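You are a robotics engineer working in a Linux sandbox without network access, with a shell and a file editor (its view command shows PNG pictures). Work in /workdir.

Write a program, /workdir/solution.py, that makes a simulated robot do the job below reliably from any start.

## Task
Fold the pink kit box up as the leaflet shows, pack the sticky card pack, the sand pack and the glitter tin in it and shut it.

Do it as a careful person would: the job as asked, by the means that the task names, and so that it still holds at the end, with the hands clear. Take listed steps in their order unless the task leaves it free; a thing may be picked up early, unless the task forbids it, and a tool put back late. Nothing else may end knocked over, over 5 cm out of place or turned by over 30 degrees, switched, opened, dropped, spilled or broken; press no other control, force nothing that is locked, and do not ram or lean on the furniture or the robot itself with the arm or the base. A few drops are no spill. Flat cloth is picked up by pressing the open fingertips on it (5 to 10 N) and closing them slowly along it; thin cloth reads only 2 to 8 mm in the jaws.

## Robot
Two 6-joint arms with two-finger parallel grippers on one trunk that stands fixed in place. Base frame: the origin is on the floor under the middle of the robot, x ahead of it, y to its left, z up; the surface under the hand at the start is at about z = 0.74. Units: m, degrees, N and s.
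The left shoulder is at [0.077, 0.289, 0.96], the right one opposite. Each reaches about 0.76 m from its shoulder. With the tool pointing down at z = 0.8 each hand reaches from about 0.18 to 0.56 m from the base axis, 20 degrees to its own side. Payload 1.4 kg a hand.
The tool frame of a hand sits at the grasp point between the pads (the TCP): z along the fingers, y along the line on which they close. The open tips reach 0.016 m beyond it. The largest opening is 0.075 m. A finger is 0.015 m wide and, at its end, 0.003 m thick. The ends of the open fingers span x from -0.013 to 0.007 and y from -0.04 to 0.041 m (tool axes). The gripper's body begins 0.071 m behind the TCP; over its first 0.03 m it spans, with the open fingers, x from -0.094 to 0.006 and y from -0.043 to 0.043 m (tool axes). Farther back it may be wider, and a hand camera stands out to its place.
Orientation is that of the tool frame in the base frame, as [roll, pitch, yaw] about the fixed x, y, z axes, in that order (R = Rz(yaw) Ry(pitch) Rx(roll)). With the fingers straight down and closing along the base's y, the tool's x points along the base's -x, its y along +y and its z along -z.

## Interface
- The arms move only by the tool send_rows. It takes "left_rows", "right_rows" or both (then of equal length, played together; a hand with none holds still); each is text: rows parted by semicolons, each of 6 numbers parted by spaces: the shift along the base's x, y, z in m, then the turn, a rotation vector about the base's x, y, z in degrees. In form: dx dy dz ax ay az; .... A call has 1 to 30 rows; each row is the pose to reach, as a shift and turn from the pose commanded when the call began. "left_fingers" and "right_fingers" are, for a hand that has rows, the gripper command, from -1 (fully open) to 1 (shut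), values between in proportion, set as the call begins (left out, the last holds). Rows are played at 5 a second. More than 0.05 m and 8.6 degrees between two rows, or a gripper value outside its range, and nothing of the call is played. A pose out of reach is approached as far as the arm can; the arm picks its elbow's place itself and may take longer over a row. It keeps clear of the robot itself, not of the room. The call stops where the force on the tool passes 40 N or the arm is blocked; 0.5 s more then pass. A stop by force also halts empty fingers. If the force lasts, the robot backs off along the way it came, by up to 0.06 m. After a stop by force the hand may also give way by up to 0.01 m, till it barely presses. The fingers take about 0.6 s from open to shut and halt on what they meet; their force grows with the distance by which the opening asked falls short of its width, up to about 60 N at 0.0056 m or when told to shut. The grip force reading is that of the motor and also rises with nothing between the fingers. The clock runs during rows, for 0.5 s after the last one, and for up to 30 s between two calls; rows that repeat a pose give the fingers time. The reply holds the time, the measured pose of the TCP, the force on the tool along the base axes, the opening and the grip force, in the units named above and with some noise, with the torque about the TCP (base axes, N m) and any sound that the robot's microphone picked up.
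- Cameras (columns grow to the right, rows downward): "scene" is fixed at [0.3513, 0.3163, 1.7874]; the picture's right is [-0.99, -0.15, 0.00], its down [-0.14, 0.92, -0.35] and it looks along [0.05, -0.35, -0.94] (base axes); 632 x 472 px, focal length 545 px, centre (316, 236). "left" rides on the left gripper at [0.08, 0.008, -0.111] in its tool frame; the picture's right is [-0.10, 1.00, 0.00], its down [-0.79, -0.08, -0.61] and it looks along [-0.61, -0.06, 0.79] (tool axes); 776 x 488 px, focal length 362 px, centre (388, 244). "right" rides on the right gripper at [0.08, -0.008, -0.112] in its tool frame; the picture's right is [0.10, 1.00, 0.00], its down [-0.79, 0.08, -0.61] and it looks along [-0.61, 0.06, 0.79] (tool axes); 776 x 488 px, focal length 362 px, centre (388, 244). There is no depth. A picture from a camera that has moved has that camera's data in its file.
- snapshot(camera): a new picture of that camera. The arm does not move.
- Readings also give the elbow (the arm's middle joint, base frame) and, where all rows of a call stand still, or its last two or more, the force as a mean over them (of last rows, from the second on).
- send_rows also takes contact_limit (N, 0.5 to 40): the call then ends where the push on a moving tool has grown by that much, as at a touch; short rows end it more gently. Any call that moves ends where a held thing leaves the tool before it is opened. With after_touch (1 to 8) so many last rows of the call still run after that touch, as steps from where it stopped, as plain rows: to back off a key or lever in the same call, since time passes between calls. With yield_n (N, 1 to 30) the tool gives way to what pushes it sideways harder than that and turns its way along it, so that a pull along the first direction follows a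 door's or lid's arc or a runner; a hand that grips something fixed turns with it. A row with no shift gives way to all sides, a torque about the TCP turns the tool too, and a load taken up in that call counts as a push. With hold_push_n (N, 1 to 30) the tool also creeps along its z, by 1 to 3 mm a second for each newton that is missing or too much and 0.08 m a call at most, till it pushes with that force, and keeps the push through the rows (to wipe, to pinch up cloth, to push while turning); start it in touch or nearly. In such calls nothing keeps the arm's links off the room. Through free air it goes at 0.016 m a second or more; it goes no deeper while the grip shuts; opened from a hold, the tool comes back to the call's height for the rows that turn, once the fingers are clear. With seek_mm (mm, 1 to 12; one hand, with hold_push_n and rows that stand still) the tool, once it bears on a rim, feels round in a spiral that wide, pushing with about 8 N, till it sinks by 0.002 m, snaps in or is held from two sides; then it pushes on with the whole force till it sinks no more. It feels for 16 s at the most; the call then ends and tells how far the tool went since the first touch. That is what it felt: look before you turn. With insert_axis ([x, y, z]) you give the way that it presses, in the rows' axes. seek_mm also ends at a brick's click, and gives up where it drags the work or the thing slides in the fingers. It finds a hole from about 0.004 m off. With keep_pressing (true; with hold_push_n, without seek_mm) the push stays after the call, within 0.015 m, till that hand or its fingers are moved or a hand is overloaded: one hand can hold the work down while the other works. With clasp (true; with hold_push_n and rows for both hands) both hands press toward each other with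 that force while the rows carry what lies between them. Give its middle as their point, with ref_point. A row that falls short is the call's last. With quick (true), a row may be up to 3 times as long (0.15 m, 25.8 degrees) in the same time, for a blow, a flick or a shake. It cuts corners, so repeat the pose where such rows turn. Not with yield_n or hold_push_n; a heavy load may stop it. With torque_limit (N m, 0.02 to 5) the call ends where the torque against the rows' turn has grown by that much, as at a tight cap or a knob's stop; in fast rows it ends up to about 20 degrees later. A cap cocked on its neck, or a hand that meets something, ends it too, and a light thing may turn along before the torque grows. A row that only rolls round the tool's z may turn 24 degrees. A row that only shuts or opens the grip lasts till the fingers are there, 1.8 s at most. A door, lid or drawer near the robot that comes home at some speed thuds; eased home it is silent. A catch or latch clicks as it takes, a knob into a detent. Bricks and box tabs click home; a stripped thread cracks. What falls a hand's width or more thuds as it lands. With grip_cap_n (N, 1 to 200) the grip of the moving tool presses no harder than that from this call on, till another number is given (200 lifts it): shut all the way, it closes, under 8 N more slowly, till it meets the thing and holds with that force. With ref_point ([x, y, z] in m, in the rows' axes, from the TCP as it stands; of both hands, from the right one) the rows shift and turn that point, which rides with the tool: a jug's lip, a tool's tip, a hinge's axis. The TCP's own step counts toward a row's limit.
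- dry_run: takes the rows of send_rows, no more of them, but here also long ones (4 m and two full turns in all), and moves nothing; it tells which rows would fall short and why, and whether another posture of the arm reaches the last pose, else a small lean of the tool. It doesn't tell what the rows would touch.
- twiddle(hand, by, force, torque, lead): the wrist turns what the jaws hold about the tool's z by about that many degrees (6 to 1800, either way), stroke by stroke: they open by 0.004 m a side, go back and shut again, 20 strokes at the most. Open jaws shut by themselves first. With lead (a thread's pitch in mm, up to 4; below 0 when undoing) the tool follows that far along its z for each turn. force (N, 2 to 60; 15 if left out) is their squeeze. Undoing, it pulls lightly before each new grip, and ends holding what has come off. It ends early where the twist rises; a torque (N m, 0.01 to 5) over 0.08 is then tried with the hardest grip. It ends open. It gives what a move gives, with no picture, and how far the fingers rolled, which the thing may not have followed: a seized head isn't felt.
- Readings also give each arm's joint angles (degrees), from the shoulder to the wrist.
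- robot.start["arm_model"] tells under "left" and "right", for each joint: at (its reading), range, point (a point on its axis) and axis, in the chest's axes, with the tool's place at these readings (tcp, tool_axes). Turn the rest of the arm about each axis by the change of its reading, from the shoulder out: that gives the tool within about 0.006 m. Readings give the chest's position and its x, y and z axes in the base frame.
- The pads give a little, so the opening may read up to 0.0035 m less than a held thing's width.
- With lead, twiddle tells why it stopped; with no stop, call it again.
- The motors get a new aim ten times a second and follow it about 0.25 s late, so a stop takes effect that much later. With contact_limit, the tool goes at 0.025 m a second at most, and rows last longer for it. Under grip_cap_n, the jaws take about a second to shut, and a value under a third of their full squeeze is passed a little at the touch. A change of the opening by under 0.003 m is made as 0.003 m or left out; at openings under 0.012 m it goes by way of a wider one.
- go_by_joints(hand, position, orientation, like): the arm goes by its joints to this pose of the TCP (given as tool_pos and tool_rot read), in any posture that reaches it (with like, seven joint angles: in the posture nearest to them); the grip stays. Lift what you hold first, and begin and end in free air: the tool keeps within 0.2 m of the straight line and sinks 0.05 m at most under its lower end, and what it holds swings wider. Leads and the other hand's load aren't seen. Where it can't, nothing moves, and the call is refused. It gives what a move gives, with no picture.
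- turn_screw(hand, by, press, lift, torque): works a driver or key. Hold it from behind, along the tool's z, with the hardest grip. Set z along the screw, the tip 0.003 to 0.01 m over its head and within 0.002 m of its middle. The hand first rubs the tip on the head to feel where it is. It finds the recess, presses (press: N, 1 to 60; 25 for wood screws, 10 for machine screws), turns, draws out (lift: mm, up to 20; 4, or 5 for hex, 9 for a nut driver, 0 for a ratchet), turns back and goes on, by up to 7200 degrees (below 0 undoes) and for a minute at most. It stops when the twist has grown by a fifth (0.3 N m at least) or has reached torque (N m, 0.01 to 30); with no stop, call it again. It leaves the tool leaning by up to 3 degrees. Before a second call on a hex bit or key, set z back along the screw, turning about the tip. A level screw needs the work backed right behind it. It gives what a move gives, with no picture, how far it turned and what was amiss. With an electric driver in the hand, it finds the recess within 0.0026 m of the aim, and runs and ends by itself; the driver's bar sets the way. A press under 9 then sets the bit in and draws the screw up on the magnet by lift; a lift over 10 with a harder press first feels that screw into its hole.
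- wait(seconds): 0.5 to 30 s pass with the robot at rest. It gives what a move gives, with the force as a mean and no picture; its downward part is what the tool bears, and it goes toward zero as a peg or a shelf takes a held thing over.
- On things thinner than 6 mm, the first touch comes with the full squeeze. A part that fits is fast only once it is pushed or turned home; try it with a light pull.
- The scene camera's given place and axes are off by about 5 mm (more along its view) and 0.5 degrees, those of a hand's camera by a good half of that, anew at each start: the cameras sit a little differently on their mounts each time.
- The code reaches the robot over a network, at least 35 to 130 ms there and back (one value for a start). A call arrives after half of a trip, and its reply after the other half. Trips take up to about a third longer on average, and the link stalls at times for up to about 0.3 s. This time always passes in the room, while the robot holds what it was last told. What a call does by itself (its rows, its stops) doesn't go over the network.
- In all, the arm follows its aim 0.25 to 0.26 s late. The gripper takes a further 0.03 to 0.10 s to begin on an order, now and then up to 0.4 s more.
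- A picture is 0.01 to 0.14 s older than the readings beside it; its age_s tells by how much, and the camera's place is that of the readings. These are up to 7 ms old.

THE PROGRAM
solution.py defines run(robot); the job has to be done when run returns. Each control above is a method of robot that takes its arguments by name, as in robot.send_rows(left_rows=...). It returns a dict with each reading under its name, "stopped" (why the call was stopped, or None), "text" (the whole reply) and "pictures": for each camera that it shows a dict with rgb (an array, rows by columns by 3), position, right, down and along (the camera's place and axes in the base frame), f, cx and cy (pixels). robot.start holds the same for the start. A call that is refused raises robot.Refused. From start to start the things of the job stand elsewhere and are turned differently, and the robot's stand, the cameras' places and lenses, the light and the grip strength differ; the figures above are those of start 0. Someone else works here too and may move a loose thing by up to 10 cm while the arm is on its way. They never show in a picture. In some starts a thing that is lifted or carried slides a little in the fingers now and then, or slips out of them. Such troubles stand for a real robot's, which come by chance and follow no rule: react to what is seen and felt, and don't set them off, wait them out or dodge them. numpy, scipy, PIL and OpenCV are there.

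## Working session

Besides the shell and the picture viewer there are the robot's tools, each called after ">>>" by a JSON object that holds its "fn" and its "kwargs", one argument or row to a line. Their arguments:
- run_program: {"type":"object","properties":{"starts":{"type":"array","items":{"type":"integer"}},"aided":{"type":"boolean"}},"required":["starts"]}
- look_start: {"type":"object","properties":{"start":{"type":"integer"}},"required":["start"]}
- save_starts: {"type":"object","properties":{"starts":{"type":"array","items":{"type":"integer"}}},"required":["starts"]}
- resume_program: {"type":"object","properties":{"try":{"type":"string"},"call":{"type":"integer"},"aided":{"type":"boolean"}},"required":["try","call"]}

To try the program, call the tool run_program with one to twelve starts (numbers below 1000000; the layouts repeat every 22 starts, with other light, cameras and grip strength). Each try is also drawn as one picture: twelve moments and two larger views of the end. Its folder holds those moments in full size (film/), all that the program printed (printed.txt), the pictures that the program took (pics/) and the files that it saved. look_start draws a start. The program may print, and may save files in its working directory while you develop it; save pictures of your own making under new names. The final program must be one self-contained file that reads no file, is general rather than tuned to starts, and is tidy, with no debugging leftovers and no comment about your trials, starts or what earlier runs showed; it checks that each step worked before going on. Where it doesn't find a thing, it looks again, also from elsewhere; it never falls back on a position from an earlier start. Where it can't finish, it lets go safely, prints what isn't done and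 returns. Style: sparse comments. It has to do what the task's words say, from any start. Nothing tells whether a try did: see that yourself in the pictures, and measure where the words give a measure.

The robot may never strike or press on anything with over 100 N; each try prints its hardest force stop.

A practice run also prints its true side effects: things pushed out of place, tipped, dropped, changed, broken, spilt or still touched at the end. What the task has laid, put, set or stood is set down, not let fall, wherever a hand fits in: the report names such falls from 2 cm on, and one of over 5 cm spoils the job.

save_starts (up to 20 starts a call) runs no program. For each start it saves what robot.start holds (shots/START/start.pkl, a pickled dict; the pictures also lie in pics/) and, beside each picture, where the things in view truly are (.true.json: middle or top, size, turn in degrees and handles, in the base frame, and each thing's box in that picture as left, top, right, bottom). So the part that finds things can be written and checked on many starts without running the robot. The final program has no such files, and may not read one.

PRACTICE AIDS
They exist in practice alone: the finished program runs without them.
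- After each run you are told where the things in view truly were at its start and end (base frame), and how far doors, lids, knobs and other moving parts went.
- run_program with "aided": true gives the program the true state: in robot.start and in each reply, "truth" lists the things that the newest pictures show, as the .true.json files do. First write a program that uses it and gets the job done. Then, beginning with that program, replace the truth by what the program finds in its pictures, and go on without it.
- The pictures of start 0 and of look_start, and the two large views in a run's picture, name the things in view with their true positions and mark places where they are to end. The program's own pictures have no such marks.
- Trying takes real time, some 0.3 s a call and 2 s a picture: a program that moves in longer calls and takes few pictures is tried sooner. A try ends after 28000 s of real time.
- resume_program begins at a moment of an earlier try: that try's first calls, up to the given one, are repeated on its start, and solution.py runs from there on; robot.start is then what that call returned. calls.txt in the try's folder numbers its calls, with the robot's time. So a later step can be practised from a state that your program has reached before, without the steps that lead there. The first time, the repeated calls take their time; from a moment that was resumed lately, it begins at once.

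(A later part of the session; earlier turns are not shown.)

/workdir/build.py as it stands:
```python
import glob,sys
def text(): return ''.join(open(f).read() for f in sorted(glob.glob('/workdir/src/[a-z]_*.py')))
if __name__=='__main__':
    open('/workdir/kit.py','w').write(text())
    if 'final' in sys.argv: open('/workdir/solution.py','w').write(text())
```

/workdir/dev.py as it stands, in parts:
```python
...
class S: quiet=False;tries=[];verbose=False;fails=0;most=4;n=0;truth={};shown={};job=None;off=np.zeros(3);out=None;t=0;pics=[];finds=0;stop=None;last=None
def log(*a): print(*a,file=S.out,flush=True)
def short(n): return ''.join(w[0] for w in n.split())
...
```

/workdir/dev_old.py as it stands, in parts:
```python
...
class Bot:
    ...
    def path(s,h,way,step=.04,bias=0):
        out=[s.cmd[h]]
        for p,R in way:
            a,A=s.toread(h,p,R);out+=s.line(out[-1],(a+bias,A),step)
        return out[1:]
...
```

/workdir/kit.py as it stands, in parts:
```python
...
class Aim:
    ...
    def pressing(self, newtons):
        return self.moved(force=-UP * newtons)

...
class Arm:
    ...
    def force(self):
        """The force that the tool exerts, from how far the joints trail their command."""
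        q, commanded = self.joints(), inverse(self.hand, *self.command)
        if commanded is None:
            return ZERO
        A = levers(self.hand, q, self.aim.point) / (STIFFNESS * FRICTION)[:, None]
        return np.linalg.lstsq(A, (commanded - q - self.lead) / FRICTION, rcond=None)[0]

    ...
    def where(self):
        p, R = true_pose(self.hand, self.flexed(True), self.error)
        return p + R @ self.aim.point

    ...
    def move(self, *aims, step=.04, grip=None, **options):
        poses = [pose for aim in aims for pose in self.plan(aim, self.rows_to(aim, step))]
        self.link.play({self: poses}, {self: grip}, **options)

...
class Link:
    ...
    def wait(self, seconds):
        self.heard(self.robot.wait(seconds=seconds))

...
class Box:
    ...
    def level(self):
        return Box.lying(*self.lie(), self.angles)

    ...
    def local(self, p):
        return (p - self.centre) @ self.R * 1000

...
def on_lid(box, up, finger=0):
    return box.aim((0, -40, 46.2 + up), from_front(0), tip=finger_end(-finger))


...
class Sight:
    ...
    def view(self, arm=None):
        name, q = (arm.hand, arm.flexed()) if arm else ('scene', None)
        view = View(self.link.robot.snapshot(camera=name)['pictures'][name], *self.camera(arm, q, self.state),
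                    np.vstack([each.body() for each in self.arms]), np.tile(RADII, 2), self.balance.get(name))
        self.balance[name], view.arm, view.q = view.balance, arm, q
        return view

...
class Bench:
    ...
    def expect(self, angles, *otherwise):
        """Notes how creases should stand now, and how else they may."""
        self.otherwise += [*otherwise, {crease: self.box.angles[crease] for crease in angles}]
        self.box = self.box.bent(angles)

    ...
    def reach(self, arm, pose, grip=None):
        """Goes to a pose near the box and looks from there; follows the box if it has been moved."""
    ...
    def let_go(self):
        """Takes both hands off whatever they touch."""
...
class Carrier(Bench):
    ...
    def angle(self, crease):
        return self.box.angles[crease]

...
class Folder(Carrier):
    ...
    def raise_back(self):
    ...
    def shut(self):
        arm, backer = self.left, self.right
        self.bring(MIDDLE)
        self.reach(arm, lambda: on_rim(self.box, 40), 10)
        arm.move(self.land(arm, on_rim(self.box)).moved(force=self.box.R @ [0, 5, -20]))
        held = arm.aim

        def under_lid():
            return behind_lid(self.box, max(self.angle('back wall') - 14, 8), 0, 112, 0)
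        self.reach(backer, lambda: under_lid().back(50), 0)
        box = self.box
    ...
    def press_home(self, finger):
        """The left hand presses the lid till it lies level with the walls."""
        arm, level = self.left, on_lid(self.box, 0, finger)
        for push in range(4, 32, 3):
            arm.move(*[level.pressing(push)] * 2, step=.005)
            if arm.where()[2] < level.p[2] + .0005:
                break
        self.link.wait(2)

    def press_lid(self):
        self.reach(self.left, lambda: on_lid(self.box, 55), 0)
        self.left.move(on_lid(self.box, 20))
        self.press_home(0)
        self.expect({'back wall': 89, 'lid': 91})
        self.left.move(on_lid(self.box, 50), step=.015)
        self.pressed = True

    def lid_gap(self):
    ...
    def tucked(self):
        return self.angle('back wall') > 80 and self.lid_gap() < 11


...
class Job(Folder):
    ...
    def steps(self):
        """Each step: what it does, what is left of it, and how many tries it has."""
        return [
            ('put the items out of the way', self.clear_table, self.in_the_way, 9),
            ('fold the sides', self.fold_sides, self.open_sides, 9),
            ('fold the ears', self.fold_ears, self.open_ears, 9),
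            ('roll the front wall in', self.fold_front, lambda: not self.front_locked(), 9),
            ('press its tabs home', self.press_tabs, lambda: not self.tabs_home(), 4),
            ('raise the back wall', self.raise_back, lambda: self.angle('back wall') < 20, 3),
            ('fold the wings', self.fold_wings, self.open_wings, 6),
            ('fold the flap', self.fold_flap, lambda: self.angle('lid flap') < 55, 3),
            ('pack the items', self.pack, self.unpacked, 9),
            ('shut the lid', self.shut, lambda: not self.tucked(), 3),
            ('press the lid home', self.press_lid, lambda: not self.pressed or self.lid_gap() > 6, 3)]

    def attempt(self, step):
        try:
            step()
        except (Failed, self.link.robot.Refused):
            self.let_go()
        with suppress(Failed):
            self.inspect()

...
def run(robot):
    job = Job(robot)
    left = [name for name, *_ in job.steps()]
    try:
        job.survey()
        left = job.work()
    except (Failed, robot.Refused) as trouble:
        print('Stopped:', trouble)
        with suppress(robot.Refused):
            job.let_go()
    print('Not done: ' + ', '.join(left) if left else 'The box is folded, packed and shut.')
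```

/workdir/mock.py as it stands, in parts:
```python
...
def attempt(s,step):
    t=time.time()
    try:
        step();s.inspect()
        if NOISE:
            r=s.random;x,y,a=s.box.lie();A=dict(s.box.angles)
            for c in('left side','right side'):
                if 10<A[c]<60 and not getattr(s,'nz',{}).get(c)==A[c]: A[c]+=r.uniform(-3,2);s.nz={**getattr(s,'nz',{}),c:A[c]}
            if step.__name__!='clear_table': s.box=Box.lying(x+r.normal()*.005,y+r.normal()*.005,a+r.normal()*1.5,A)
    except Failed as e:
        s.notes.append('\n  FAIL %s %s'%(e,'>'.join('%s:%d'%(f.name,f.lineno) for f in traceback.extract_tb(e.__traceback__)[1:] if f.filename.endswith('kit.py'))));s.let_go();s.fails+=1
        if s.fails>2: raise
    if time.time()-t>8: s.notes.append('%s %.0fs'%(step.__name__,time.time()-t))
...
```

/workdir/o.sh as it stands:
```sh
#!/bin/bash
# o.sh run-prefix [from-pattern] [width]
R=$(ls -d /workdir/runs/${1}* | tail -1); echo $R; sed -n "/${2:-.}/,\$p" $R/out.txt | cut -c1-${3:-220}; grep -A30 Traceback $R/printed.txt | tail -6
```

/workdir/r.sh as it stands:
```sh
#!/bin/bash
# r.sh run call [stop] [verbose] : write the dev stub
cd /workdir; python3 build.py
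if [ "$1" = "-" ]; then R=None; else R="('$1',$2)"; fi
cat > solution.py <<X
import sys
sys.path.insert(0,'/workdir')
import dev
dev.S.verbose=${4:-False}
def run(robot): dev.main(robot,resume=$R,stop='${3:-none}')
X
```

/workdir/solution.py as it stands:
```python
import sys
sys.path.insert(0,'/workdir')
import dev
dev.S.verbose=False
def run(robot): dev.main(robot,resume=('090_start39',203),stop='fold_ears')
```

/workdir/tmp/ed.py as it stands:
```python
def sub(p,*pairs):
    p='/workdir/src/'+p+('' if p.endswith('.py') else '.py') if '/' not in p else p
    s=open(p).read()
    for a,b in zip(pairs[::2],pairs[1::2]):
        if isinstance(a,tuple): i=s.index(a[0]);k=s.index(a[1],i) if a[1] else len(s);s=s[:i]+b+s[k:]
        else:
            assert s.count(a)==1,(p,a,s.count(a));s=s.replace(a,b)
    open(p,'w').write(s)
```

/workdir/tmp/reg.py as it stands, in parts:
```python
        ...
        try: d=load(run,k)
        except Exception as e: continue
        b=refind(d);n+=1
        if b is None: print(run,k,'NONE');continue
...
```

>>> {"fn": "resume_program", "kwargs": {
  "try": "090_start39",
  "call": 203,
  "aided": true
}}

```text
start 39: the program ran to its end; ended at 462 s after 105 calls; force stops 0; side effects: none; picture: runs/092_start39/film.png
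truly, at the start (base frame, m): pink kit box middle [0.483, -0.165, 0.741], turned -11.0 degrees; sticky card pack middle [0.376, -0.447, 0.748], turned -148.0 degrees; pink kit box inside top [0.483, -0.163, 0.743], turned -11.0 degrees; sand pack middle [0.451, 0.235, 0.749], turned -87.0 degrees; glitter tin middle [0.524, 0.25, 0.749], turned -32.0 degrees; pink kit box left front ear middle [0.367, -0.238, 0.741], turned to -0.0 degrees (shut 90.0, open 0.0); pink kit box left lid wing middle [0.432, 0.03, 0.741], turned to 0.0 degrees (shut 90.0, open 0.0); pink kit box left side middle [0.386, -0.145, 0.741], turned to -0.0 degrees (shut 90.0, open 0.0); pink kit box left back ear middle [0.404, -0.056, 0.741], turned to 0.0 degrees (shut 90.0, open 0.0); pink kit box front wall middle [0.465, -0.255, 0.741], turned to -0.0 degrees (shut 90.0, open 0.0); pink kit box wall top middle [0.46, -0.28, 0.741], turned to -0.0 degrees (shut 90.0, open 0.0); pink kit box inner wall middle [0.455, -0.305, 0.741], turned to 0.0 degrees (shut 90.0, open 0.0); pink kit box lid middle [0.518, 0.01, 0.741], turned to 0.0 degrees (shut 90.0, open 0.0); pink kit box lid flap middle [0.534, 0.09, 0.741], turned to 0.0 degrees (shut 90.0, open 0.0); pink kit box back wall middle [0.501, -0.075, 0.741], turned to -0.0 degrees (shut 90.0, open 0.0); pink kit box right front ear middle [0.562, -0.277, 0.741], turned to -0.0 degrees (shut 90.0, open 0.0)
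truly, at the end (base frame, m): pink kit box middle [0.427, -0.018, 0.742], turned -180.0 degrees; sticky card pack middle [0.376, -0.447, 0.748], turned -148.0 degrees; pink kit box inside top [0.427, -0.02, 0.743], turned -180.0 degrees; glitter tin middle [0.495, 0.383, 0.749], turned -33.0 degrees; pink kit box lid flap middle [0.428, -0.278, 0.742], turned to 0.0 degrees (shut 90.0, open 0.0); pink kit box right lid wing middle [0.339, -0.199, 0.742], turned to 0.6 degrees (shut 90.0, open 0.0); pink kit box lid middle [0.428, -0.196, 0.742], turned to 0.0 degrees (shut 90.0, open 0.0); pink kit box right back ear middle [0.343, -0.109, 0.763], turned to -12.6 degrees (shut 90.0, open 0.0); pink kit box inner wall middle [0.426, 0.125, 0.742], turned to -0.0 degrees (shut 90.0, open 0.0); pink kit box right front ear middle [0.342, 0.075, 0.763], turned to -12.4 degrees (shut 90.0, open 0.0); pink kit box left lid wing middle [0.516, -0.199, 0.742], turned to 1.4 degrees (shut 90.0, open 0.0); pink kit box back wall middle [0.427, -0.11, 0.742], turned to -0.0 degrees (shut 90.0, open 0.0); pink kit box wall top middle [0.426, 0.1, 0.742], turned to -0.0 degrees (shut 90.0, open 0.0); pink kit box front wall middle [0.427, 0.074, 0.742], turned to 0.7 degrees (shut 90.0, open 0.0); pink kit box left back ear middle [0.512, -0.108, 0.763], turned to -14.5 degrees (shut 90.0, open 0.0); pink kit box left front ear middle [0.512, 0.076, 0.763], turned to -14.1 degrees (shut 90.0, open 0.0)
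truly, parts that move: pink kit box left front ear turns from 90 (shut) to 0 (open) degrees: -0 at the start, -34 to 0.4 on the way, -14.1 at the end; pink kit box left lid wing turns from 90 (shut) to 0 (open) degrees: 0 at the start, 0 to 3.7 on the way, 1.4 at the end; pink kit box left side turns from 90 (shut) to 0 (open) degrees: -0 at the start, -0 to 150.1 on the way, 85.3 at the end; pink kit box left back ear turns from 90 (shut) to 0 (open) degrees: 0 at the start, -34.6 to 1 on the way, -14.5 at the end; pink kit box front wall turns from 90 (shut) to 0 (open) degrees: -0 at the start, -0 to 1.5 on the way, 0.7 at the end; pink kit box wall top turns from 90 (shut) to 0 (open) degrees: -0 at the start, -0 to -0 on the way, -0 at the end; pink kit box inner wall turns from 90 (shut) to 0 (open) degrees: 0 at the start, 0 to 0 on the way, -0 at the end; pink kit box lid turns from 90 (shut) to 0 (open) degrees: 0 at the start, -0.1 to 2 on the way, 0 at the end
```

```bash
cd /workdir && python3 sm.py 092; for r in 30 34 37; do ./o.sh 090_start$r "shut  t" 170 | tail -22; done
```

```text
## 092_start39
#204 sides  | #227 sides rs=87>48 | #246 sides rs=149>85 rfe=-12 rbe=-13 | #273 sides ls=150>85 lfe=-14 lbe=-14 | #308 ears  | halted | END t=462 real=197 calls=308 lfe=-14 ls=85 fw=1 wt=-0 iw=-0 lbe=-14 bw=-0 rfe=-12 rs=84 llw=1 rbe=-13 l=0 lf=0 rlw=1
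#683 shut:1859 R e[3 -4 0] F[0 2 2] g0.0 bw=68 l=4
#684 shut:1860 R e[-4 -1 -1] F[2 0 -3] g65.9 bw=91 l=42
#685 shut:1861 R e[-4 0 -2] F[1 -2 -4] g65.7 l=53
#687 shut:1865 L e[-7 8 -4] F[1 -4 8] g42.0
#688 look l 0.97 moved[-2 -2] -0.3 err[0 2] -0  
#690 shut:1870 L e[1 2 1] F[0 -1 1] g42.0 l=64
#692 settle:380>shut L e[0 -1 -2] F[0 0 2] g42.0 l=66
#693 shut:1874 L e[1 -1 -1] F[-1 2 1] g42.0 R e[0 1 -3] F[0 -1 1] g65.7 lf=74
#694 shut:1874 L e[2 0 -1] F[-1 3 0] g42.2 R e[0 1 -3] F[0 -3 2] g65.9 lf=91
#695 shut:1874 L e[2 0 -1] F[-1 4 0] g42.2 R e[0 1 -4] F[0 -4 2] g65.9 lf=108
#696 shut:1874 L e[2 -1 -3] F[-1 4 1] g42.2 R e[0 1 -4] F[0 -4 2] g65.9 l=74
#697 shut:1874 L e[2 0 -4] F[-1 3 4] g42.2 R e[0 1 -4] F[0 -4 3] g65.9 l=79 lf=112
#698 shut:1874 L e[-3 5 -2] F[1 -2 -4] g42.2 R e[1 0 -3] F[0 0 2] g65.7 BOX=[415 -10 741 -180 0] scp=[440 4 751 1 0] sp=[376 -19 752 90 0] gt=[443 -51 752 -143 0] lf=96
#699 shut:1877 L e[-4 8 -2] F[1 -2 -1] g42.0 BOX=[415 -5 741 -179 0] scp=[440 9 751 1 0] sp=[376 -15 752 90 0] gt=[444 -46 752 -142 0] l=82
#700 press_home:1886>shut L e[-3 2 -3] F[1 -1 -3] g42.0 scp=[440 12 751 1 0] sp=[376 -12 752 91 0] gt=[443 -43 752 -142 0] l=90 lf=91
#708 look slr 0.98 moved[-3 -8] 1.0 err[-2 -1] -0 wt+9 iw-9  
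=== #709 press_lid  t=992 real=1118 [416 -3 -179]
#711 look l 0.92 moved[4 -1] 0.1 err[3 -2] -0 wt+9 iw-9  
#715 press_lid:1896 L e[-3 1 -4] F[0 -1 7] g0.0 bw=87 lf=89
#719 look slr 0.97 moved[-4 0] 0.2 err[-1 -2] 0 wt+9  
LEFT []
END t=1007 real=1131 calls=719 rfe=90 iw=99 wt=80 fw=90 rs=89 lfe=90 ls=89 rbe=91 bw=87 lbe=91 rlw=87 llw=88 l=90 lf=89
#656 look l 0.96 moved[0 1] -0.1 err[0 1] 1  
#664 look rl 0.76 moved[2 3] 0.4 err[2 4] 1  
#665 shut:1859 R e[4 -2 -1] F[-1 1 2] g0.0 bw=68 l=4
#666 shut:1860 R e[-5 -2 -3] F[3 2 -1] g66.4 bw=91 l=44
#667 shut:1861 R e[-3 0 -3] F[1 -1 -2] g66.4 l=54
#669 shut:1865 L e[-7 6 0] F[2 -1 -1] g42.0
#670 look l 0.98 moved[-1 -2] -0.2 err[0 2] 1  
#672 shut:1870 L e[1 3 1] F[0 0 -3] g42.0 l=64
#675 shut:1874 L e[1 0 -1] F[0 2 -4] g42.1 R e[4 2 -6] F[-1 1 7] g66.4 bw=89 l=68 lf=74
#676 shut:1874 L e[2 1 -1] F[-1 3 4] g42.2 R e[2 1 -5] F[0 -1 5] g66.5 scp=[444 -4 751 0 0] sp=[380 -25 752 90 0] lf=94
#677 shut:1874 L e[2 4 -1] F[-1 3 -2] g42.2 R e[2 1 -4] F[0 -2 4] g66.6 lf=114
#678 shut:1874 L e[2 1 -2] F[-1 4 1] g42.2 R e[2 0 -4] F[0 -2 4] g66.5 BOX=[418 -18 741 -180 0] l=74
#679 shut:1874 L e[2 1 -1] F[-1 3 1] g42.2 R e[2 0 -4] F[0 -2 4] g66.5 l=79
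#680 shut:1874 L e[-1 2 -3] F[1 0 0] g42.1 R e[2 1 -4] F[0 0 3] g66.2 BOX=[418 -11 741 -180 0] scp=[444 3 751 1 0] sp=[380 -18 752 91 0] gt=[444 -49 752 -15 0] lf=96
#681 shut:1877 L e[-2 4 -1] F[1 -1 0] g42.1 BOX=[418 -4 741 -179 0] scp=[443 11 751 1 0] sp=[379 -11 752 91 0] gt=[444 -41 752 -15 0] l=82 lf=94
#682 press_home:1886>shut L e[-2 0 -2] F[0 0 1] g42.1 l=90 lf=91
#690 look slr 0.99 moved[-2 -11] 1.3 err[-2 0] 0 wt+9 iw-9  
=== #691 press_lid  t=954 real=1076 [417 0 -179]
#693 look l 0.88 moved[1 -1] 0.0 err[-1 -2] 0 wt+9 iw-9  
#701 look slr 0.99 moved[-1 1] 0.3 err[-1 0] 0 wt+9 iw-9  
LEFT []
END t=969 real=1089 calls=701 rfe=90 rs=90 fw=89 wt=80 iw=99 rbe=89 bw=87 lfe=90 rlw=88 ls=89 l=90 lbe=92 llw=88 lf=89
#638 land:1289>shut L e[1 3 2] F[0 -2 0] g10.0 BOX=[411 -16 741 180 0]
#642 look rl 0.79 moved[1 4] -0.1 err[1 2] -1  
#643 shut:1859 R e[4 -3 1] F[-1 0 1] g0.0 l=4 bw=68
#644 shut:1860 R e[-5 -1 -2] F[3 -1 -3] g65.5 l=42 bw=91
#645 shut:1861 R e[-4 0 -3] F[1 -1 -2] g65.8 l=54
#647 shut:1865 L e[-4 7 -5] F[1 -4 10] g42.0
#648 look l 0.99 moved[-2 -2] -0.1 err[-3 1] -1  
#650 shut:1870 L e[1 3 1] F[0 0 1] g42.0 l=64
#653 shut:1874 L e[1 -1 -2] F[0 2 1] g42.3 R e[0 1 -5] F[0 0 4] g65.5 l=67 lf=76
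#654 shut:1874 L e[1 2 0] F[0 3 -11] g42.3 R e[0 1 -3] F[0 -2 2] g65.8 lf=99
#655 shut:1874 L e[2 2 -1] F[-1 3 -1] g42.3 R e[1 1 -3] F[0 -3 2] g65.8 lf=114
#656 shut:1874 L e[2 2 -2] F[-1 3 3] g42.3 R e[1 0 -3] F[0 -3 2] g65.8 l=74
#657 shut:1874 L e[2 2 -2] F[-1 3 -1] g42.5 R e[1 0 -3] F[0 -3 2] g65.8 l=79
#658 shut:1874 L e[-1 5 -2] F[0 -2 1] g42.3 R e[2 1 -4] F[-1 0 3] g65.5 BOX=[410 -12 741 180 0] scp=[433 2 751 180 0] sp=[372 -19 752 -91 0] gt=[439 -52 752 92 0] lf=97
#659 shut:1877 L e[-2 4 -2] F[0 -1 2] g42.0 l=83 lf=95
#660 press_home:1886>shut L e[-1 2 -5] F[-1 -2 5] g42.0 l=92 lf=89
#668 look slr 0.99 moved[1 -2] 0.6 err[-2 -3] -0 wt+8 iw-8  
=== #669 press_lid  t=921 real=1061 [415 -11 180]
#671 look l 0.92 moved[0 0] 0.1 err[-2 -3] -0 wt+8 iw-8  
#679 look slr 0.98 moved[0 1] 0.2 err[-1 -2] -0 wt+8 iw-8  
LEFT []
END t=936 real=1073 calls=679 llw=88 lbe=91 l=92 lf=89 bw=90 ls=89 rlw=88 rbe=91 rs=89 lfe=90 fw=89 rfe=90 wt=80 iw=98
```

View /workdir/runs/090_start30/film.png

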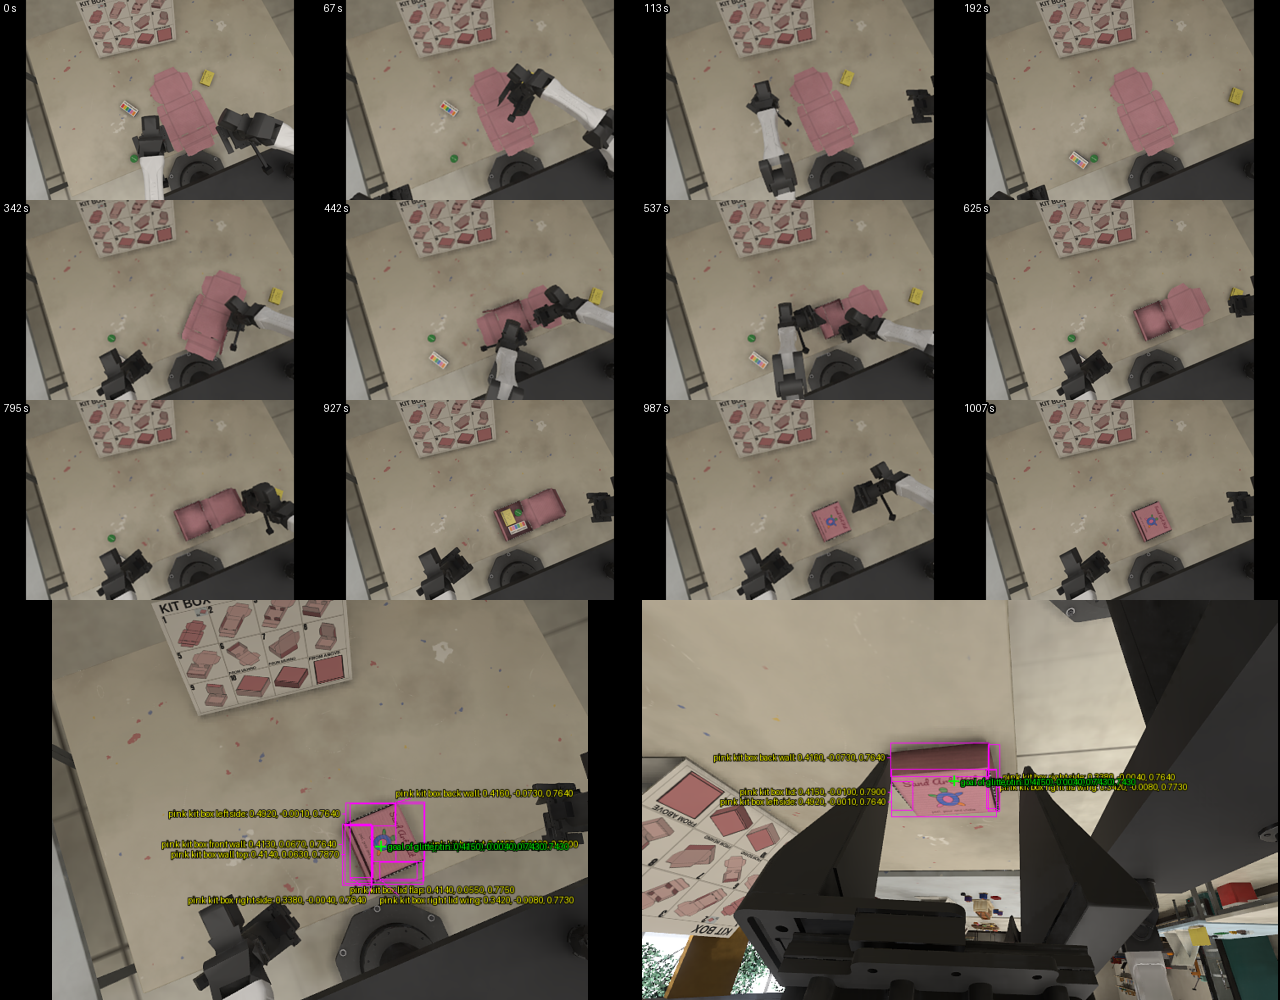

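```bash
cd /workdir && cat x.sh; cat > tmp/x8.py <<'E'
from kit import *
import dev
def show(self,tag):
    self.sight.view()
    t=dev.S.truth;dev.log(tag,*['%s=%.1f'%(dev.short(n),t[n]['now']) for n in('back wall','lid','lid flap','left lid wing','right lid wing','front wall','inner wall')],'lidz %.1f'%(t['lid']['centre'][2]*1000),'z %.1f'%self.box.local(self.left.where())[2],'F %.0f'%self.left.force()[2])
def then(self):
    arm=self.left
    show(self,'before')
    self.reach(arm, lambda: on_lid(self.box, 55), 0)
    for depth,push in ((0,0),(2,0),(4,0),(4,5),(4,10),(4,15)):
        arm.move(on_lid(self.box, 15))
        arm.move(on_lid(self.box,-depth).pressing(push),step=.004);self.link.wait(2)
        show(self,'down %d %d'%(depth,push))
        arm.move(on_lid(self.box, 40),step=.01);self.link.wait(5)
        show(self,'   up')
    self.link.wait(20);show(self,'later')
E
./x.sh x8 090_start30 709
```

```text
#!/bin/bash
# x.sh module run call [verbose]: stub that runs an experiment
cd /workdir; python3 build.py
cat > solution.py <<Y
import sys
sys.path.insert(0,'/workdir');sys.path.insert(0,'/workdir/tmp')
import dev,$1
dev.S.verbose=${4:-False}
def run(robot): dev.main(robot,resume=('$2',$3),then=$1.then)
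Y
```

>>> {"fn": "resume_program", "kwargs": {
  "try": "090_start30",
  "call": 709,
  "aided": true
}}

```text
start 30: the program ran to its end; ended at 1091 s after 47 calls; force stops 0; side effects: none; picture: runs/093_start30/film.png
truly, at the start (base frame, m): pink kit box middle [0.433, 0.008, 0.741], turned -87.0 degrees; sticky card pack middle [0.59, -0.171, 0.748], turned -45.0 degrees; pink kit box inside top [0.434, 0.008, 0.743], turned -87.0 degrees; sand pack middle [0.589, 0.255, 0.749], turned -147.0 degrees; glitter tin middle [0.354, 0.317, 0.749], turned -144.0 degrees; pink kit box left front ear middle [0.334, 0.102, 0.741], turned to -0.0 degrees (shut 90.0, open 0.0); pink kit box left side middle [0.428, 0.107, 0.741], turned to -0.0 degrees (shut 90.0, open 0.0); pink kit box right front ear middle [0.343, -0.096, 0.741], turned to -0.0 degrees (shut 90.0, open 0.0); pink kit box inner wall middle [0.29, 0.001, 0.741], turned to -0.0 degrees (shut 90.0, open 0.0); pink kit box wall top middle [0.315, 0.002, 0.741], turned to -0.0 degrees (shut 90.0, open 0.0); pink kit box front wall middle [0.341, 0.003, 0.741], turned to -0.0 degrees (shut 90.0, open 0.0); pink kit box left back ear middle [0.519, 0.111, 0.741], turned to 0.0 degrees (shut 90.0, open 0.0); pink kit box right side middle [0.437, -0.092, 0.741], turned to -0.0 degrees (shut 90.0, open 0.0); pink kit box back wall middle [0.524, 0.012, 0.741], turned to -0.0 degrees (shut 90.0, open 0.0); pink kit box left lid wing middle [0.609, 0.105, 0.741], turned to 0.0 degrees (shut 90.0, open 0.0); pink kit box right back ear middle [0.529, -0.087, 0.741], turned to 0.0 degrees (shut 90.0, open 0.0)
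truly, at the end (base frame, m): pink kit box inside top [0.415, -0.004, 0.743], turned -179.0 degrees; pink kit box wall top middle [0.414, 0.063, 0.787], turned to 79.6 degrees (shut 90.0, open 0.0); pink kit box lid middle [0.415, -0.01, 0.783], turned to 95.5 degrees (shut 90.0, open 0.0); pink kit box inner wall middle [0.414, 0.06, 0.766], turned to 99.3 degrees (shut 90.0, open 0.0); pink kit box lid flap middle [0.414, 0.055, 0.762], turned to 84.1 degrees (shut 90.0, open 0.0); pink kit box front wall middle [0.413, 0.067, 0.764], turned to 89.5 degrees (shut 90.0, open 0.0); pink kit box left lid wing middle [0.488, -0.006, 0.766], turned to 87.7 degrees (shut 90.0, open 0.0); pink kit box right lid wing middle [0.342, -0.009, 0.766], turned to 87.6 degrees (shut 90.0, open 0.0); pink kit box left side middle [0.491, -0.001, 0.764], turned to 89.7 degrees (shut 90.0, open 0.0); pink kit box right side middle [0.338, -0.004, 0.764], turned to 89.7 degrees (shut 90.0, open 0.0); pink kit box back wall middle [0.416, -0.073, 0.764], turned to 87.4 degrees (shut 90.0, open 0.0); pink kit box right back ear middle [0.365, -0.07, 0.764], turned to 89.5 degrees (shut 90.0, open 0.0)
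truly, parts that move: pink kit box left front ear turns from 90 (shut) to 0 (open) degrees: -0 at the start, -31.9 to 151.8 on the way, 89.6 at the end; pink kit box left side turns from 90 (shut) to 0 (open) degrees: -0 at the start, -0 to 149.6 on the way, 89.7 at the end; pink kit box right front ear turns from 90 (shut) to 0 (open) degrees: -0 at the start, -30.2 to 143.9 on the way, 89.6 at the end; pink kit box inner wall turns from 90 (shut) to 0 (open) degrees: -0 at the start, -0 to 107 on the way, 99.3 at the end; pink kit box wall top turns from 90 (shut) to 0 (open) degrees: -0 at the start, -0 to 94.2 on the way, 79.6 at the end; pink kit box front wall turns from 90 (shut) to 0 (open) degrees: -0 at the start, -0 to 90.6 on the way, 89.5 at the end; pink kit box left back ear turns from 90 (shut) to 0 (open) degrees: 0 at the start, -32.5 to 161.7 on the way, 90.8 at the end; pink kit box right side turns from 90 (shut) to 0 (open) degrees: -0 at the start, -0 to 149.2 on the way, 89.7 at the end
```

```bash
cd /workdir && grep -v "^#" runs/093*/out.txt | cut -c1-170; cat tmp/rnd1.txt | cut -c1-230
```

```text
before bw=90.5 l=89.9 lf=90.4 llw=87.7 rlw=87.5 fw=89.5 iw=99.3 lidz 786.0 z 207.1 F 5
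down 0 0 bw=90.5 l=89.9 lf=90.4 llw=87.7 rlw=87.5 fw=89.5 iw=99.3 lidz 786.0 z 44.8 F -1
   up bw=90.5 l=89.9 lf=90.4 llw=87.7 rlw=87.5 fw=89.5 iw=99.3 lidz 786.0 z 83.5 F 4
down 2 0 bw=90.3 l=90.2 lf=90.0 llw=87.7 rlw=87.5 fw=89.5 iw=99.3 lidz 786.0 z 43.2 F -3
   up bw=86.9 l=90.1 lf=88.8 llw=87.7 rlw=87.4 fw=89.5 iw=99.3 lidz 790.0 z 85.3 F -2
down 4 0 bw=87.3 l=93.6 lf=86.0 llw=87.7 rlw=87.5 fw=89.5 iw=99.3 lidz 785.0 z 42.0 F -4
   up bw=87.3 l=93.7 lf=86.0 llw=87.7 rlw=87.5 fw=89.5 iw=99.3 lidz 785.0 z 83.9 F 3
down 4 5 bw=87.6 l=94.6 lf=85.1 llw=87.7 rlw=87.6 fw=89.5 iw=99.3 lidz 784.0 z 39.6 F -5
   up bw=87.6 l=94.6 lf=85.1 llw=87.7 rlw=87.6 fw=89.5 iw=99.3 lidz 784.0 z 86.8 F -6
down 4 10 bw=87.8 l=95.2 lf=84.6 llw=87.7 rlw=87.6 fw=89.5 iw=99.3 lidz 783.0 z 37.5 F -5
   up bw=87.8 l=95.2 lf=84.5 llw=87.7 rlw=87.6 fw=89.5 iw=99.3 lidz 783.0 z 85.6 F -0
down 4 15 bw=87.4 l=95.6 lf=84.0 llw=87.7 rlw=87.6 fw=89.5 iw=99.3 lidz 783.0 z 36.8 F -6
   up bw=87.4 l=95.5 lf=84.1 llw=87.7 rlw=87.6 fw=89.5 iw=99.3 lidz 783.0 z 85.0 F -0
later bw=87.4 l=95.5 lf=84.1 llw=87.7 rlw=87.6 fw=89.5 iw=99.3 lidz 783.0 z 87.2 F -4
LEFT None
END t=1091 real=86 calls=756 rfe=90 iw=99 wt=80 fw=90 rs=90 lfe=90 ls=90 rbe=91 bw=87 lbe=91 rlw=88 llw=88 l=96 lf=84
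0 [  0.41  -0.09 -27.68] [] [65, 473] 10s DRAG(36 -10 -59) lever(r 1 -1 12) r1(36 -9 -57)0 r1(37 -12 -135)6 l-1(42 -2 180)4 l-1(42 -2 180)0
1 [  0.47  -0.05 -94.3 ] [] [57, 414] 3s lever(r 1 -1 0) r1(34 -9 -60)6 r1(37 -5 -135)5 l-1(42 -2 180)3 l-1(42 -2 180)0
2 [  0.48   0.   -55.51] [] [67, 491] 15s lever(l -1 -1 0) l-1(33 3 -75)5 fold_sides 14s r1(34 -9 -60)4 r1(37 -5 -135)5 l-1(42 -2 180)3 l-1(42 -2 180)0
3 [   0.42   -0.05 -115.86] [] [57, 427] 5s lever(r 1 -1 0) r1(34 -9 -60)6 r1(37 -5 -135)5 l-1(42 -2 180)3 l-1(42 -2 180)0
4 [  0.47   0.   -30.9 ] [] [67, 499] 17s lever(l -1 -1 -12) l-1(34 7 -60)4 fold_sides 15s r1(37 -1 -45)2 r1(37 -5 -135)6 l-1(42 -2 180)3 l-1(42 -2 180)0
5 [  0.44   0.09 128.09] [] [57, 430] 8s lever(l 1 1 0) l1(43 11 75)3 l1(43 9 126)3 r-1(42 -2 180)4 r-1(42 -2 180)0
6 [  0.49  -0.07 -33.49] [] [67, 514] 15s lever(l -1 -1 -12) l-1(44 -1 90)11 fold_sides 13s l1(43 3 75)1 l1(44 3 90)1 r-1(42 -2 180)6 r-1(42 -2 180)0
7 [ 0.49 -0.06  4.42] [] [75, 595] 20s DRAG(48 -2 36) lever(r -1 1 0) r-1(43 3 75)4 fold_sides 14s l1(44 3 76)0 l1(44 3 90)1 r-1(42 -2 180)6 r-1(42 -2 180)0
8 [  0.51  -0.01 -85.76] [] [57, 406] 4s lever(r 1 -1 25) r1(33 -9 -75)7 r1(37 -12 -135)4 l-1(42 -2 180)3 l-1(42 -2 180)0
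9 [  0.4    0.05 -46.9 ] [] [67, 448] 7s lever(r 1 -1 25) r1(41 -1 -30)4 r1(37 -1 -45)1 r1(37 -5 -135)6 l-1(42 -2 180)3 l-1(42 -2 180)0
10 [ 0.36 -0.05 72.7 ] [] [64, 480] 9s DRAG(45 -4 73) lever(r -1 1 0) l1(43 3 75)3 l1(44 3 90)1 r-1(42 -2 180)6 r-1(42 -2 180)0
11 [ 0.41 -0.24 81.52] [] [64, 483] 10s DRAG(46 -13 82) lever(r -1 1 0) l1(43 3 75)5 l1(44 3 90)1 r-1(42 -2 180)6 r-1(42 -2 180)0
12 [   0.51   -0.11 -114.22] [] [57, 417] 2s lever(r 1 -1 0) r1(34 -9 -60)9 r1(37 -5 -135)5 l-1(42 -2 180)3 l-1(42 -2 180)0
13 [ 0.47 -0.09 39.58] [] [65, 466] 14s lever(r -1 1 -12) r-1(43 -5 60)3 fold_sides 13s l1(44 -4 60)0 l1(44 3 90)2 r-1(42 -2 180)6 r-1(42 -2 180)0
14 [   0.44   -0.02 -121.8 ] [] [57, 438] 5s lever(r 1 -1 0) r1(34 -9 -60)8 r1(37 -5 -135)5 l-1(42 -2 180)3 l-1(42 -2 180)0
15 [  0.43   0.07 106.59] [] [64, 475] 10s DRAG(47 5 107) lever(l 1 1 0) l1(43 11 90)3 l1(43 11 105)1 r-1(42 -2 180)5 r-1(42 -2 180)0
16 [  0.4    0.07 -81.5 ] [] [57, 421] 5s lever(l -1 -1 0) r1(34 -9 -60)6 r1(37 -5 -135)5 l-1(42 -2 180)3 l-1(42 -2 180)0
17 [ 0.49 -0.21 -1.93] [] [77, 568] 14s DRAG(48 -11 30) lever(r -1 1 0) r-1(40 -1 45)4 l1(43 3 75)2 l1(44 3 90)1 r-1(42 -2 180)7 r-1(42 -2 180)0
18 [  0.37   0.02 -82.34] [] [57, 412] 4s lever(r 1 -1 0) r1(34 -9 -60)4 r1(37 -5 -135)5 l-1(42 -2 180)3 l-1(42 -2 180)0
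19 [  0.44  -0.07 -74.84] [] [57, 394] 6s lever(r 1 -1 0) r1(33 -9 -75)4 r1(37 -12 -135)4 l-1(42 -2 180)4 l-1(42 -2 180)0
20 [  0.41   0.02 111.37] [] [70, 543] 13s DRAG(44 0 111) DRAG(47 -0 111) lever(l 1 1 0) l1(43 11 75)4 l1(43 7 90)1 r-1(42 -2 180)6 r-1(42 -2 180)0
21 [  0.29  -0.21 -84.54] [] [64, 453] 5s DRAG(35 -12 -85) lever(r 1 -1 0) r1(34 -13 -60)3 r1(37 -12 -135)5 l-1(42 -2 180)3 l-1(42 -2 180)0
22 [ 0.53 -0.01 -7.85] [] [77, 595] 21s DRAG(50 -5 24) lever(r -1 1 0) r-1(43 -1 60)4 fold_sides 15s l1(43 3 75)1 l1(44 3 90)1 r-1(42 -2 180)6 r-1(42 -2 180)0
23 [  0.46  -0.05 -92.53] [] [57, 410] 3s lever(r 1 -1 0) r1(34 -9 -60)5 r1(37 -5 -135)5 l-1(42 -2 180)3 l-1(42 -2 180)0
24 [  0.5    0.02 -54.31] [] [67, 494] 15s lever(l -1 -1 0) l-1(34 7 -60)5 fold_sides 13s r1(37 -1 -45)3 r1(37 -5 -135)6 l-1(42 -2 180)4 l-1(42 -2 180)0
25 [   0.41   -0.05 -104.43] [] [57, 413] 4s lever(r 1 -1 0) r1(34 -9 -60)5 r1(37 -5 -135)5 l-1(42 -2 180)3 l-1(42 -2 180)0
26 [  0.55  -0.16 -20.19] [] [77, 587] 22s DRAG(45 -8 -52) lever(r 1 -1 25) l-1(33 -13 -90)7 fold_sides 17s r1(34 -13 -60)2 r1(37 -12 -135)5 l-1(42 -2 180)3 l-1(42 -2 180)0
27 [  0.48   0.17 122.35] [] [57, 414] 4s lever(l 1 1 0) l1(43 11 90)4 l1(43 11 105)1 r-1(42 -2 180)5 r-1(42 -2 180)0
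28 [  0.49  -0.15 -31.24] [] [75, 513] 9s DRAG(39 -12 -49) lever(r 1 -1 25) r1(38 -12 -48)0 r1(34 -9 -60)2 r1(37 -5 -135)5 l-1(42 -2 180)3 l-1(42 -2 180)0
29 [  0.53  -0.07 -15.5 ] [] [77, 582] 21s DRAG(45 -6 -47) lever(l -1 -1 -12) l-1(33 -13 -90)7 fold_sides 16s r1(34 -13 -60)2 r1(37 -12 -135)5 l-1(42 -2 180)3 l-1(42 -2 180)0
30 [  0.42  -0.03 -90.11] [] [57, 389] 4s lever(r 1 -1 0) r1(34 -9 -60)4 r1(37 -5 -135)5 l-1(42 -2 180)3 l-1(42 -2 180)0
31 [  0.46   0.01 -63.36] [] [53, 389] 16s lever(l -1 -1 0) r1(45 1 -63)0 r1(45 1 -63)0 fold_sides 15s l-1(37 3 -135)8 l-1(37 3 -135)0
32 [ 0.45 -0.   65.41] [] [55, 408] 6s lever(r -1 1 0) l1(45 -2 66)0 l1(44 3 90)3 r-1(42 -2 180)6 r-1(42 -2 180)0
33 [ 0.38 -0.24 66.94] [] [64, 480] 12s DRAG(45 -14 67) lever(r -1 1 0) l1(43 -5 60)3 l1(44 3 90)2 r-1(42 -2 180)6 r-1(42 -2 180)0
34 [   0.5    -0.18 -103.69] [] [57, 404] 3s lever(r 1 -1 0) r1(34 -13 -60)7 r1(37 -12 -135)5 l-1(42 -2 180)4 l-1(42 -2 180)0
35 [ 0.36 -0.06 19.89] [] [81, 607] 28s DRAG(44 -6 37) lever(r -1 1 0) DRAG(48 -7 38) r-1(43 -1 60)3 fold_sides 16s l1(43 -2 60)0 l1(44 3 90)2 r-1(42 -2 180)6 r-1(42 -2 180)0
36 [   0.53    0.01 -139.29] [] [57, 457] 4s lever(r 1 -1 0) r1(34 -9 -60)11 r1(37 -5 -135)5 l-1(42 -2 180)3 l-1(42 -2 180)0
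37 [  0.54   0.09 106.89] [] [55, 407] 5s lever(l 1 1 12) l1(43 11 90)4 l1(43 11 90)0 r-1(42 -2 180)6 r-1(42 -2 180)0
38 [  0.34  -0.03 -90.71] [] [64, 476] 8s DRAG(36 1 -91) lever(l -1 -1 0) r1(34 -9 -60)4 r1(37 -5 -135)5 l-1(42 -2 180)4 l-1(42 -2 180)0
39 [  0.42  -0.13 -12.32] [] [75, 575] 25s DRAG(48 -13 33) lever(r -1 1 0) r-1(43 -5 60)3 fold_sides 16s l1(45 -5 60)0 l1(44 3 90)3 r-1(42 -2 180)6 r-1(42 -2 180)0
40 [  0.29  -0.06 -86.21] [] [64, 458] 7s DRAG(35 -8 -86) lever(r 1 -1 0) r1(34 -9 -60)3 r1(37 -5 -135)5 l-1(42 -2 180)3 l-1(42 -2 180)0
41 [  0.34   0.04 -77.97] [] [64, 467] 8s DRAG(36 3 -78) lever(r 1 -1 0) r1(34 -9 -60)4 r1(37 -5 -135)5 l-1(42 -2 180)3 l-1(42 -2 180)0
42 [  0.45   0.01 100.51] [] [57, 416] 9s lever(l 1 1 0) l1(42 3 60)4 l1(43 1 103)3 r-1(42 -2 180)5 r-1(42 -2 180)0
43 [  0.29  -0.08 -75.7 ] [] [64, 465] 6s DRAG(35 -1 -76) lever(r 1 -1 0) r1(34 -9 -60)3 r1(37 -5 -135)5 l-1(42 -2 180)4 l-1(42 -2 180)0
```

```bash
cd /workdir && grep -h "left the tool" runs/0[6-9]*/out.txt | grep -v "^!!!" | awk '{print $2}' | sed 's/:[0-9]*//' | sort | uniq -c; grep -l "transfer.*left the tool\|carry.*left the tool" runs/*/out.txt; grep -h '^!!!' runs/08[0-9]*/out.txt runs/09*/out.txt | sed 's/:[0-9]*//g' | cut -c1-150 | sort | uniq -c | sort -rn
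```

```text
      2 L
      4 STOP
      4 fold_front
      2 roll_in
     34 roll_in>fold_front
      1 transfer>pack
      2 transfer>park
runs/083_start33/out.txt
runs/083_start35/out.txt
      8 !!! FAILED the fingertip slid off the blank's edge fold_sides>lever
      4 !!! FAILED a pose is out of the right hand's reach fold_sides>stroke>take>reach>go>way>solve
      2 !!! FAILED the sticky card pack has been moved clear_table>park>transfer
      2 !!! FAILED the sand pack has been moved clear_table>park>transfer
      1 !!! FAILED the sand pack has gone from its place clear_table>park>transfer
      1 !!! FAILED the sand pack has been moved pack>transfer
      1 !!! FAILED the glitter tin has been moved clear_table>park>transfer
      1 !!! FAILED stopped in row 8 (right hand) the force on the tool passed its limit at 40 N (the readings are from after the stop); the commanded pose is 
      1 !!! FAILED stopped in row 8 (left hand) the held thing left the tool; the commanded pose is now the measured one clear_table>park>transfer>move>play
      1 !!! FAILED stopped in row 2 (right hand) the force on the tool passed its limit at 40 N (the readings are from after the stop); the commanded pose is 
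      1 !!! FAILED stopped in row 19 (right hand) the held thing left the tool; the commanded pose is now the measured one pack>transfer>move>play
      1 !!! FAILED stopped in row 13 (left hand) the held thing left the tool; the commanded pose is now the measured one clear_table>park>transfer>move>play
      1 !!! FAILED stopped in row 12 (left hand) the force on the tool passed its limit at 40 N (the readings are from after the stop); the commanded pose is 
```

```bash
cd /workdir && cat > tmp/e4.py <<'E'
import sys;sys.path.insert(0,'/workdir/tmp')
from ed import sub
sub('g_fold',
"""        self.left.move(on_lid(self.box, 20))
        self.press_home(0)
        self.expect({'back wall': 89, 'lid': 91})
        self.left.move(on_lid(self.box, 50), step=.015)
""","""        self.left.move(on_lid(self.box, 20))
        for up in (20, 50):
            self.press_home(0)
            self.left.move(on_lid(self.box, up), step=.015)
        self.expect({'back wall': 89, 'lid': 91})
""",
"""    def press_lid(self):
""","""    def press_lid(self):
        \"\"\"Presses twice, as the back wall may settle after the first time and lift the lid.\"\"\"
""",
"""        arm, backer = self.left, self.right
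""","""        if self.angle('back wall') < 13:
            return self.raise_back()
        arm, backer = self.left, self.right
""",
"if arm.where()[2] < level.p[2] + .0005:","if arm.where()[2] < level.p[2] - .001:")
sub('h_pack',
"""        except (Failed, self.link.robot.Refused):
            self.let_go()
""","""        except Exception as trouble:
            print('Trouble:', trouble)
            self.let_go()
""",
"    except (Failed, robot.Refused) as trouble:","    except Exception as trouble:",
"lambda: not self.tucked(), 3)","lambda: not self.tucked(), 4)")
sub('/workdir/dev.py',"        except Failed as e:\n            log('!!! FAILED',e,","        except Exception as e:\n            log('!!! FAILED',type(e).__name__*(not isinstance(e,Failed)),e,")
E
python3 tmp/e4.py; ./r.sh - 0; (python3 mock.py '[1,13]' > tmp/m1.txt 2>&1) & python3 mock.py '[4,20]' > tmp/m2.txt 2>&1; wait; cat tmp/m1.txt tmp/m2.txt | cut -c1-400
```

```text
1 [  0.42  -0.04 -92.  ] [] [352, 2063] 25s lever(l -1 -1 0) r1(34 -9 -60)4 r1(37 -5 -135)5 l-1(42 -2 180)3 l-1(42 -2 180)0 l0(42 -2 180)0 l0(48 -1 148)3 l0(49 6 172)3 l0(42 -2 180)3
13 [ 0.4  -0.12 29.  ] [] [376, 2269] 50s DRAG(44 -8 29) lever(r -1 1 -12) DRAG(44 -6 46) r-1(43 -5 60)1 fold_sides 16s l1(43 -5 60)0 l1(44 3 90)2 r-1(42 -2 180)6 r-1(42 -2 180)0 l0(42 -2 180)0 l0(48 -1 148)3 l0(49 6 172)3 l0(42 -2 180)3
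4 [  0.51  -0.07 -25.  ] [] [372, 2252] 43s DRAG(44 -3 -42) lever(l -1 -1 -12) l-1(34 7 -60)5 fold_sides 17s r1(37 -1 -45)2 r1(37 -5 -135)6 l-1(42 -2 180)3 l-1(42 -2 180)0 l0(42 -2 180)0 l0(48 -1 148)3 l0(49 6 172)3 l0(42 -2 180)3
20 [  0.42  -0.01 107.  ] [] [358, 2211] 39s DRAG(44 -5 107) lever(l 1 1 0) l1(43 3 75)4 l1(44 3 90)1 fold_sides 9s r-1(42 -2 180)6 r-1(42 -2 180)0 l0(42 -2 180)0 l0(48 -1 148)3 l0(49 6 172)3 l0(42 -2 180)3
```

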